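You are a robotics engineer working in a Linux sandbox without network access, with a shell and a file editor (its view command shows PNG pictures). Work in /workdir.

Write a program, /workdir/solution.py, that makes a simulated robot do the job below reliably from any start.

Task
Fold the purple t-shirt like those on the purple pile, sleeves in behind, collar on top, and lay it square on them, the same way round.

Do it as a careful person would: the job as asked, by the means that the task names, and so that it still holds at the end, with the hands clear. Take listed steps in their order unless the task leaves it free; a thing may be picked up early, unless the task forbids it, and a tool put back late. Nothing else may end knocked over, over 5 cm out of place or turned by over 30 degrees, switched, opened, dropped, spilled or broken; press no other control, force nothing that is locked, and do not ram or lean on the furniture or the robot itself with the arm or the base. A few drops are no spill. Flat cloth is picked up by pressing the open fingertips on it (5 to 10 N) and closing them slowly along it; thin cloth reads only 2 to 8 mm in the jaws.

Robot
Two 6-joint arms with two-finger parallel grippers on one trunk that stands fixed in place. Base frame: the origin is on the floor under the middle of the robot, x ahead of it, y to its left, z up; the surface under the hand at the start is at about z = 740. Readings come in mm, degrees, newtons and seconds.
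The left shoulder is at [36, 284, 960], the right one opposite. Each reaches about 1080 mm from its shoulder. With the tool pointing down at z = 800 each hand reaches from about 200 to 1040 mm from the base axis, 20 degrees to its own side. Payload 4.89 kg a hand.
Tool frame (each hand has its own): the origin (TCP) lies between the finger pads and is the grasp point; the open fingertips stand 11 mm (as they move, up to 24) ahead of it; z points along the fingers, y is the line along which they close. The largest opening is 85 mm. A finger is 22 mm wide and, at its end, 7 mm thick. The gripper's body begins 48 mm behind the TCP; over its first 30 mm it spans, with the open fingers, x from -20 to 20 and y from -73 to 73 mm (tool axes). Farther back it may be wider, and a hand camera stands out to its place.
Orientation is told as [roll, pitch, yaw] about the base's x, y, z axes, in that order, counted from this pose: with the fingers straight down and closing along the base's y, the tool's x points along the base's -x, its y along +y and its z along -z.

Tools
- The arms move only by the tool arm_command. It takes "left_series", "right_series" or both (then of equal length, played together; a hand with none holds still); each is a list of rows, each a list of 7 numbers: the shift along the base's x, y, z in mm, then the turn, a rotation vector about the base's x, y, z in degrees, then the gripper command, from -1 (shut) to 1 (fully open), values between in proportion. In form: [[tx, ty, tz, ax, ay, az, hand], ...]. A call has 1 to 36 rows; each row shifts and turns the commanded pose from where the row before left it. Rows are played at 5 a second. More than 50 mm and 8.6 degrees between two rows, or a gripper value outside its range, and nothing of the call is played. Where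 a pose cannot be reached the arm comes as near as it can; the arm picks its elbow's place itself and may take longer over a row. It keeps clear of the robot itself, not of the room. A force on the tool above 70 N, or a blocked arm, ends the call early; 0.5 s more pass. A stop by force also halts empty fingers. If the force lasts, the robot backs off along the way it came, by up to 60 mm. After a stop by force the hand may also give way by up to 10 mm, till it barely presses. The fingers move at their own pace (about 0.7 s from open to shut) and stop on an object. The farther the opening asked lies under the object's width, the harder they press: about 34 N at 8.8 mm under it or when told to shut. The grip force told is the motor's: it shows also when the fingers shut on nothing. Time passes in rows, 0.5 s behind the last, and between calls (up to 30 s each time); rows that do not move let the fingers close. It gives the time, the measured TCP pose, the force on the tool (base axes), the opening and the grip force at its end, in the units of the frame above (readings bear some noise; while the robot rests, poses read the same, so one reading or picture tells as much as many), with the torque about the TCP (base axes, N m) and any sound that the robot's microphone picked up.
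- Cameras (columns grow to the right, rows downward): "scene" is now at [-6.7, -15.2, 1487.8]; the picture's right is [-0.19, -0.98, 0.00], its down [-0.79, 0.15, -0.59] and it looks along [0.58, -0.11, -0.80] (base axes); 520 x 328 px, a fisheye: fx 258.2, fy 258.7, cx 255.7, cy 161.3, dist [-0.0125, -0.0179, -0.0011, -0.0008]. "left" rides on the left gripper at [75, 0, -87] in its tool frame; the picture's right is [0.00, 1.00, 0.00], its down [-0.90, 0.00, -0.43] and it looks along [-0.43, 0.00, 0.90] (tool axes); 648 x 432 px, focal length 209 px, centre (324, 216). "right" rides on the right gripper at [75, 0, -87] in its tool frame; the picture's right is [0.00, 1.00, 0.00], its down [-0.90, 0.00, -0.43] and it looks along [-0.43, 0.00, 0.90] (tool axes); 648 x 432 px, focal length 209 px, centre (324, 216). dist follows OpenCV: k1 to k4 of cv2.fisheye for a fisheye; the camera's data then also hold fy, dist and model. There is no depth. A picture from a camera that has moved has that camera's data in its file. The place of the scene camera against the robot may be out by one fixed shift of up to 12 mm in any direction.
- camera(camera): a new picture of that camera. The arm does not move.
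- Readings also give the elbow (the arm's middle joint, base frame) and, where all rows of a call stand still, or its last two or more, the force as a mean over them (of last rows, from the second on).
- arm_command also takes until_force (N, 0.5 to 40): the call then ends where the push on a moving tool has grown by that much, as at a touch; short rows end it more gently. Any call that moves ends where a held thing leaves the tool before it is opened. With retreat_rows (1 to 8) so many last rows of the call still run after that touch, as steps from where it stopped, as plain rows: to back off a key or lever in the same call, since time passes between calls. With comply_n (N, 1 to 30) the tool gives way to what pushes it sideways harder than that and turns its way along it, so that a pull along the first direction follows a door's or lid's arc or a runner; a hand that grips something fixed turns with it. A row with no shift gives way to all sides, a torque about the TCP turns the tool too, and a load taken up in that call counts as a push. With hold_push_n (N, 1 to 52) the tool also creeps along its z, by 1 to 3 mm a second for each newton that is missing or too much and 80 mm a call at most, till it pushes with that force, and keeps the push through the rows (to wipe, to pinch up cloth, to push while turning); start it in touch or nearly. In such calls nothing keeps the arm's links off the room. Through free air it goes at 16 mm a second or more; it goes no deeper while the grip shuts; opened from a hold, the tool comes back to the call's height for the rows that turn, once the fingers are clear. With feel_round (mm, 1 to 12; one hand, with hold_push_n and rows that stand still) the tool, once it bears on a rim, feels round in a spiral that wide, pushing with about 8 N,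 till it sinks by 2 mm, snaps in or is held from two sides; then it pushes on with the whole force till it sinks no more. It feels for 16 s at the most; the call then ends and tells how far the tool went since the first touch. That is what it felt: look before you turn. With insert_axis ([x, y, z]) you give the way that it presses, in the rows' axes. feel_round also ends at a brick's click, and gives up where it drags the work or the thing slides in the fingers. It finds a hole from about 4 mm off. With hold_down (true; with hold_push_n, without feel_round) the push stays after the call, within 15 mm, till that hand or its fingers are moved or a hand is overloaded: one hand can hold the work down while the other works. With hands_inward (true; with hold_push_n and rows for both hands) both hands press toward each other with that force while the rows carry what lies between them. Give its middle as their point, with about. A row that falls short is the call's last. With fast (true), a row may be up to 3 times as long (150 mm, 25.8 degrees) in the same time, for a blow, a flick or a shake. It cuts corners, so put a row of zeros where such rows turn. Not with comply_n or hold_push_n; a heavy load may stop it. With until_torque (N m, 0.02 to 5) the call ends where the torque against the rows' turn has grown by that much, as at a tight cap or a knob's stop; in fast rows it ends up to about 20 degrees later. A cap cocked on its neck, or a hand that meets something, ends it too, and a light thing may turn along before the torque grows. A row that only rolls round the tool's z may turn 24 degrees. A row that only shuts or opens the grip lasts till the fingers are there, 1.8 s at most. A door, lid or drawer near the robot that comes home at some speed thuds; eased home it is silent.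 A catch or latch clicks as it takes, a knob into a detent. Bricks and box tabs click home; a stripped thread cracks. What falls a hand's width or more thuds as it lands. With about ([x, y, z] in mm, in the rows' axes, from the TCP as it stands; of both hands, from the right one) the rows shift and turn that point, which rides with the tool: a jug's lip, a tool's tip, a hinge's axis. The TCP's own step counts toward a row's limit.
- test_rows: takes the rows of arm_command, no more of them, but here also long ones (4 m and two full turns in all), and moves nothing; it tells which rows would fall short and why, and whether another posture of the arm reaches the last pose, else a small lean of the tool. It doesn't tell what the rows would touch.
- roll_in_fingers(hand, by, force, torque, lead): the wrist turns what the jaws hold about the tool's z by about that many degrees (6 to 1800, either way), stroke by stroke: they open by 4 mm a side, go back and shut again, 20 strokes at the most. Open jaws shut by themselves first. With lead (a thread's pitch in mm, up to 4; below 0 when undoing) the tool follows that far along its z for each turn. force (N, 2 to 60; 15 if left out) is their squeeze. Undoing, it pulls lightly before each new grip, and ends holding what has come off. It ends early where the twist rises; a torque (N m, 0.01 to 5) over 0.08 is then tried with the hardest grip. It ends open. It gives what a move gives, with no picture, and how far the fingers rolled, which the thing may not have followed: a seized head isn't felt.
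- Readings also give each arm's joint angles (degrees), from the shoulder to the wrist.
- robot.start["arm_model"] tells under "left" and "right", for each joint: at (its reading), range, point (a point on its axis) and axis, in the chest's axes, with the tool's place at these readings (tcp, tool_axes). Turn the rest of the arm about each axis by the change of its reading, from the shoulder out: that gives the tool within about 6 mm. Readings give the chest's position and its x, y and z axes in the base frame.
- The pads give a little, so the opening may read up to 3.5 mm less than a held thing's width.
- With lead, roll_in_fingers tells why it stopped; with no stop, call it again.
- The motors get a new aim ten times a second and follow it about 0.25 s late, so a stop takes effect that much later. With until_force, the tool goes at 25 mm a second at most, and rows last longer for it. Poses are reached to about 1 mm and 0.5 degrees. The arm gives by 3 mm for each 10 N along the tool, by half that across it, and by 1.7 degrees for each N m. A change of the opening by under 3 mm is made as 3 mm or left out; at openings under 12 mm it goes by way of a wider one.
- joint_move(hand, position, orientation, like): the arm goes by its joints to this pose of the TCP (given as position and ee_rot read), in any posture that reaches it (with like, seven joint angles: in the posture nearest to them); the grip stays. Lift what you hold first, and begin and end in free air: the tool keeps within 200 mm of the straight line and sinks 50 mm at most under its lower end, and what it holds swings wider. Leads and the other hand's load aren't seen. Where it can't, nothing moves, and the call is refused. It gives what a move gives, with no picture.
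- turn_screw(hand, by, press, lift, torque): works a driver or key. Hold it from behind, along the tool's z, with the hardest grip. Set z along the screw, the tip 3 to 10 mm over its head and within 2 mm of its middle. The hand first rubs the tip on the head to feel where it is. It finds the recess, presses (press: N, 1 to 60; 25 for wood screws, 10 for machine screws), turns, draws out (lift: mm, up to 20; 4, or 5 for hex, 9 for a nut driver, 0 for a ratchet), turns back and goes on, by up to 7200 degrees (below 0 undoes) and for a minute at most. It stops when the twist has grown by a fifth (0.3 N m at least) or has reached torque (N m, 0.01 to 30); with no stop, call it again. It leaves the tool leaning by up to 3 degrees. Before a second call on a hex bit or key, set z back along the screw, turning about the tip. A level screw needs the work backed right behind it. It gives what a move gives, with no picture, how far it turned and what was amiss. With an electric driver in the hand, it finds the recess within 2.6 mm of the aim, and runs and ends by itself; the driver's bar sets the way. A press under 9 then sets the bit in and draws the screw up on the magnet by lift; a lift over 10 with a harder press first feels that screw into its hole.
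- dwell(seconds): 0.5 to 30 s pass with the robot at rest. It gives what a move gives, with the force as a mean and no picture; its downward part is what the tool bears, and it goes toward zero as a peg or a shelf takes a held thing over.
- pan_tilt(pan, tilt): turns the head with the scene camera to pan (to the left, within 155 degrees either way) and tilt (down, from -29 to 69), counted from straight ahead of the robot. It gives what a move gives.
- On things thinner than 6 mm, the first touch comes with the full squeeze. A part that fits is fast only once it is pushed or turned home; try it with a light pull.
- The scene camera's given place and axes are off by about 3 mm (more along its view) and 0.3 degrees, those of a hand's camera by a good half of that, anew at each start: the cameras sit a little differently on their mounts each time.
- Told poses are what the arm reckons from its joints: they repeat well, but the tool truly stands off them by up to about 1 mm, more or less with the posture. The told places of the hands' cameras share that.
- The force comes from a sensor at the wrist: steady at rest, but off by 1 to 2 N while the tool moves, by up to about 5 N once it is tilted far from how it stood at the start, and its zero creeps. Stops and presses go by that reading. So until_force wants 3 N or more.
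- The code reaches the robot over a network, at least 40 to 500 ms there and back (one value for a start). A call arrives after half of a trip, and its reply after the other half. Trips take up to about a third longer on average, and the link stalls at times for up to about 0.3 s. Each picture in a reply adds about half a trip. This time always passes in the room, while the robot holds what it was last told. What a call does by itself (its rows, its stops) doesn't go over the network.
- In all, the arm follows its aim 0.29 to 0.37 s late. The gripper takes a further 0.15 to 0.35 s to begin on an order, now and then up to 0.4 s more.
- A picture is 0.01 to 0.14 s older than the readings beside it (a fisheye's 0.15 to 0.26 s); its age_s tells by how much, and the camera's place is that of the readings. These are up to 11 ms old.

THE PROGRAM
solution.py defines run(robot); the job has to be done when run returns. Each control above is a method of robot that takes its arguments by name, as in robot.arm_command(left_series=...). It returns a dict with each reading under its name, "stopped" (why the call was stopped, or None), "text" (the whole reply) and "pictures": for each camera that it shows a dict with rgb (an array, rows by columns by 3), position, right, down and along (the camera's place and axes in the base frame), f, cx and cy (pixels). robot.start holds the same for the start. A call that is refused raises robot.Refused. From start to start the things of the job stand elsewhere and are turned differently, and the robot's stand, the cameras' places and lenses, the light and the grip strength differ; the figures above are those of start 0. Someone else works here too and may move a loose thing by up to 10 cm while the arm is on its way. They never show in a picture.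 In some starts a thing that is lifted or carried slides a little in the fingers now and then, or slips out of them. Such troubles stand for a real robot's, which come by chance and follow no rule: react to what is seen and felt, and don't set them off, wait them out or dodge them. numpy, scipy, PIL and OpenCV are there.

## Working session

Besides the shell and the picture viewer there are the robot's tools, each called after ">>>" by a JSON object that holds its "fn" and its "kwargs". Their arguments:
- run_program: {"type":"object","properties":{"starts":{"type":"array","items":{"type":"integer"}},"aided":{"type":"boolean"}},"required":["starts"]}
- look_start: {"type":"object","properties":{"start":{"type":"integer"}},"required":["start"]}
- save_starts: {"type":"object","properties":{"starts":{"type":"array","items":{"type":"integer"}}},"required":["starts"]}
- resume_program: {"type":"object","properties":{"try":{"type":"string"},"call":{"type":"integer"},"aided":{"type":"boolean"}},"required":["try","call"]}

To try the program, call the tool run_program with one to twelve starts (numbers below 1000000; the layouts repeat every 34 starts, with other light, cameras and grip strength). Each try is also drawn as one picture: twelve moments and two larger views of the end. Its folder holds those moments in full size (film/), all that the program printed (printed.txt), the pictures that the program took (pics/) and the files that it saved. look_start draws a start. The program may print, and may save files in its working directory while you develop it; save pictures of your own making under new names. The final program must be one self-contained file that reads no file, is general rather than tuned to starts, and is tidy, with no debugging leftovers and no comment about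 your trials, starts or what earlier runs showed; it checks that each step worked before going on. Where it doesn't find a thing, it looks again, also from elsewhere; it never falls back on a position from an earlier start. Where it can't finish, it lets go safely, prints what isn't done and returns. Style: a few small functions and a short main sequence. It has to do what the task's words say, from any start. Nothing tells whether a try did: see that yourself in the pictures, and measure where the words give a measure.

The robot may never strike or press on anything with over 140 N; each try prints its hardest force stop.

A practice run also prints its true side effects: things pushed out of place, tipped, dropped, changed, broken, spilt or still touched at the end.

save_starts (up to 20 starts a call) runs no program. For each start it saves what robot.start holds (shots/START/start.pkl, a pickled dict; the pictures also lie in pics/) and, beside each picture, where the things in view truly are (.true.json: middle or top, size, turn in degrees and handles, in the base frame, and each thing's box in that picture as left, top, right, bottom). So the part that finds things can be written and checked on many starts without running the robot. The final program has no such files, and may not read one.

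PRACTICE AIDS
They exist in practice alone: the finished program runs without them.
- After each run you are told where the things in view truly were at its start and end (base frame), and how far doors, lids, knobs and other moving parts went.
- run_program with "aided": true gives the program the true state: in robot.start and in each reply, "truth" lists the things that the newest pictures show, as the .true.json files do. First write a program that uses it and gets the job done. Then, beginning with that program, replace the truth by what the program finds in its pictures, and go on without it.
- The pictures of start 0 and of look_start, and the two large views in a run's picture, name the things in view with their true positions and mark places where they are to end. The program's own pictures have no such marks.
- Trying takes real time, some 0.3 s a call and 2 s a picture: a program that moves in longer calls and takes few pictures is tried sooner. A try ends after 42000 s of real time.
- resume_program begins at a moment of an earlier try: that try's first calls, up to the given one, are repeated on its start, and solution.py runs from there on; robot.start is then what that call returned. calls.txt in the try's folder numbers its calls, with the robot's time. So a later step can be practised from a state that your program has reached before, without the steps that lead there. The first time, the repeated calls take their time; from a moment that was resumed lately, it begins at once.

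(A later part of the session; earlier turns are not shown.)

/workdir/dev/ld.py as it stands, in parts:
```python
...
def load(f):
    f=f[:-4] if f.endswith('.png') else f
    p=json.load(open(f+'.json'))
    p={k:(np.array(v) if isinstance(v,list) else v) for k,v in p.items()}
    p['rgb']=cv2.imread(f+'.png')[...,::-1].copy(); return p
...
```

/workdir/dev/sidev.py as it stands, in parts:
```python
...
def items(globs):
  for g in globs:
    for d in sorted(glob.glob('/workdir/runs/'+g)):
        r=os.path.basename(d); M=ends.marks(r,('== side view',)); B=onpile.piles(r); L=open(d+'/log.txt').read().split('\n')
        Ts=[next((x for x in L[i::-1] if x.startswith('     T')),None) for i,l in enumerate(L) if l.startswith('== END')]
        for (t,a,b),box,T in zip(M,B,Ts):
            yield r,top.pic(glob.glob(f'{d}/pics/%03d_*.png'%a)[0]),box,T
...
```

View /tmp/e447.png

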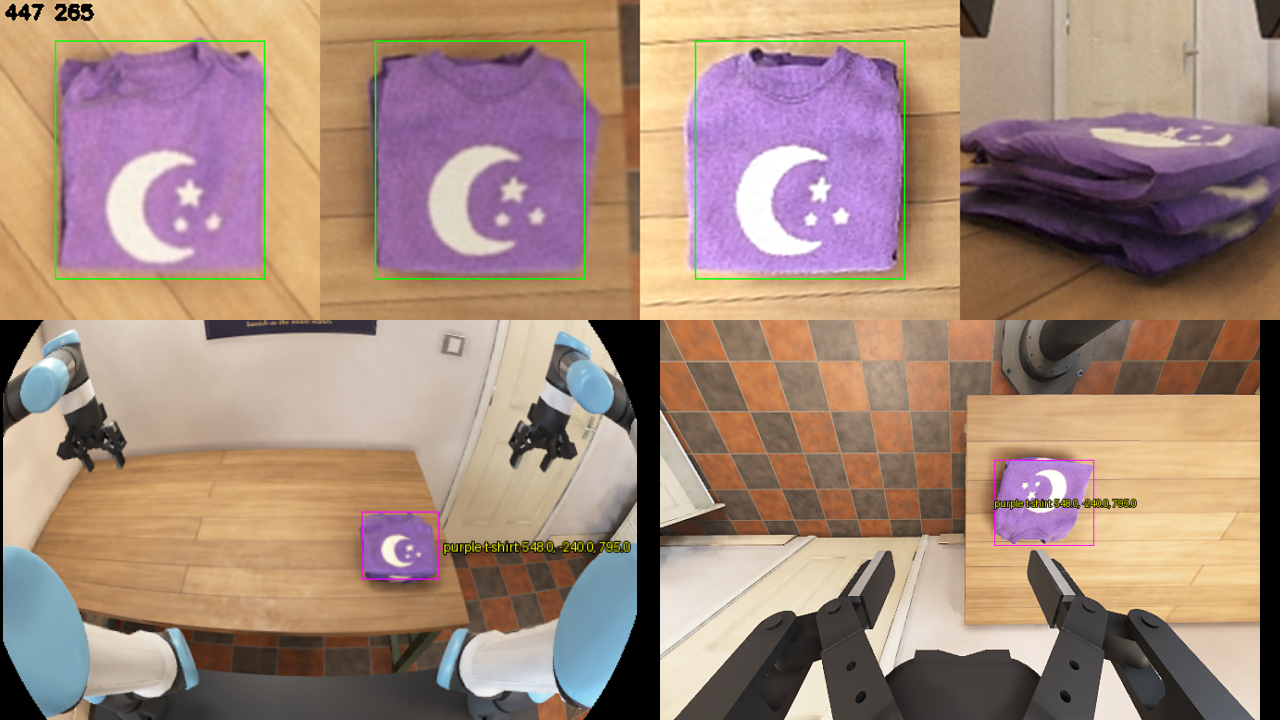

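```bash
cd /workdir; python3 - <<'E'
import json,glob
for n in (0,5,31):
    f=glob.glob(f'shots/{n}/pics/*scene*.true.json')
    if f:
        d=json.load(open(f[0])); d=d if isinstance(d,list) else next(v for v in d.values() if isinstance(v,list))
        print(n,[{k:v for k,v in t.items() if k!='box'} for t in d if t['name'].startswith('folded')])
E
cmp solution.py runs/041_start447/solution.py && echo "final file = the one just run"
```

```text
0 [{'name': 'folded purple t-shirt', 'centre': [500.0, -315.0, 771.0], 'size': [215.0, 244.0, 21.0], 'yaw': -76.0, 'tilt': 0, 'foot_top_z': [761.0, 781.0]}, {'name': 'folded purple t-shirt', 'centre': [511.0, -302.0, 750.0], 'size': [215.0, 244.0, 21.0], 'yaw': -78.0, 'tilt': 0, 'foot_top_z': [738.0, 762.0]}]
5 [{'name': 'folded purple t-shirt', 'centre': [550.0, -241.0, 771.0], 'size': [215.0, 244.0, 21.0], 'yaw': -91.0, 'tilt': 0, 'foot_top_z': [761.0, 781.0]}, {'name': 'folded purple t-shirt', 'centre': [559.0, -239.0, 750.0], 'size': [215.0, 244.0, 21.0], 'yaw': -94.0, 'tilt': 0, 'foot_top_z': [738.0, 762.0]}]
31 [{'name': 'folded purple t-shirt', 'centre': [655.0, -340.0, 771.0], 'size': [215.0, 244.0, 21.0], 'yaw': -95.0, 'tilt': 0, 'foot_top_z': [761.0, 781.0]}, {'name': 'folded purple t-shirt', 'centre': [664.0, -341.0, 750.0], 'size': [215.0, 244.0, 21.0], 'yaw': -98.0, 'tilt': 0, 'foot_top_z': [738.0, 762.0]}]
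final file = the one just run
```

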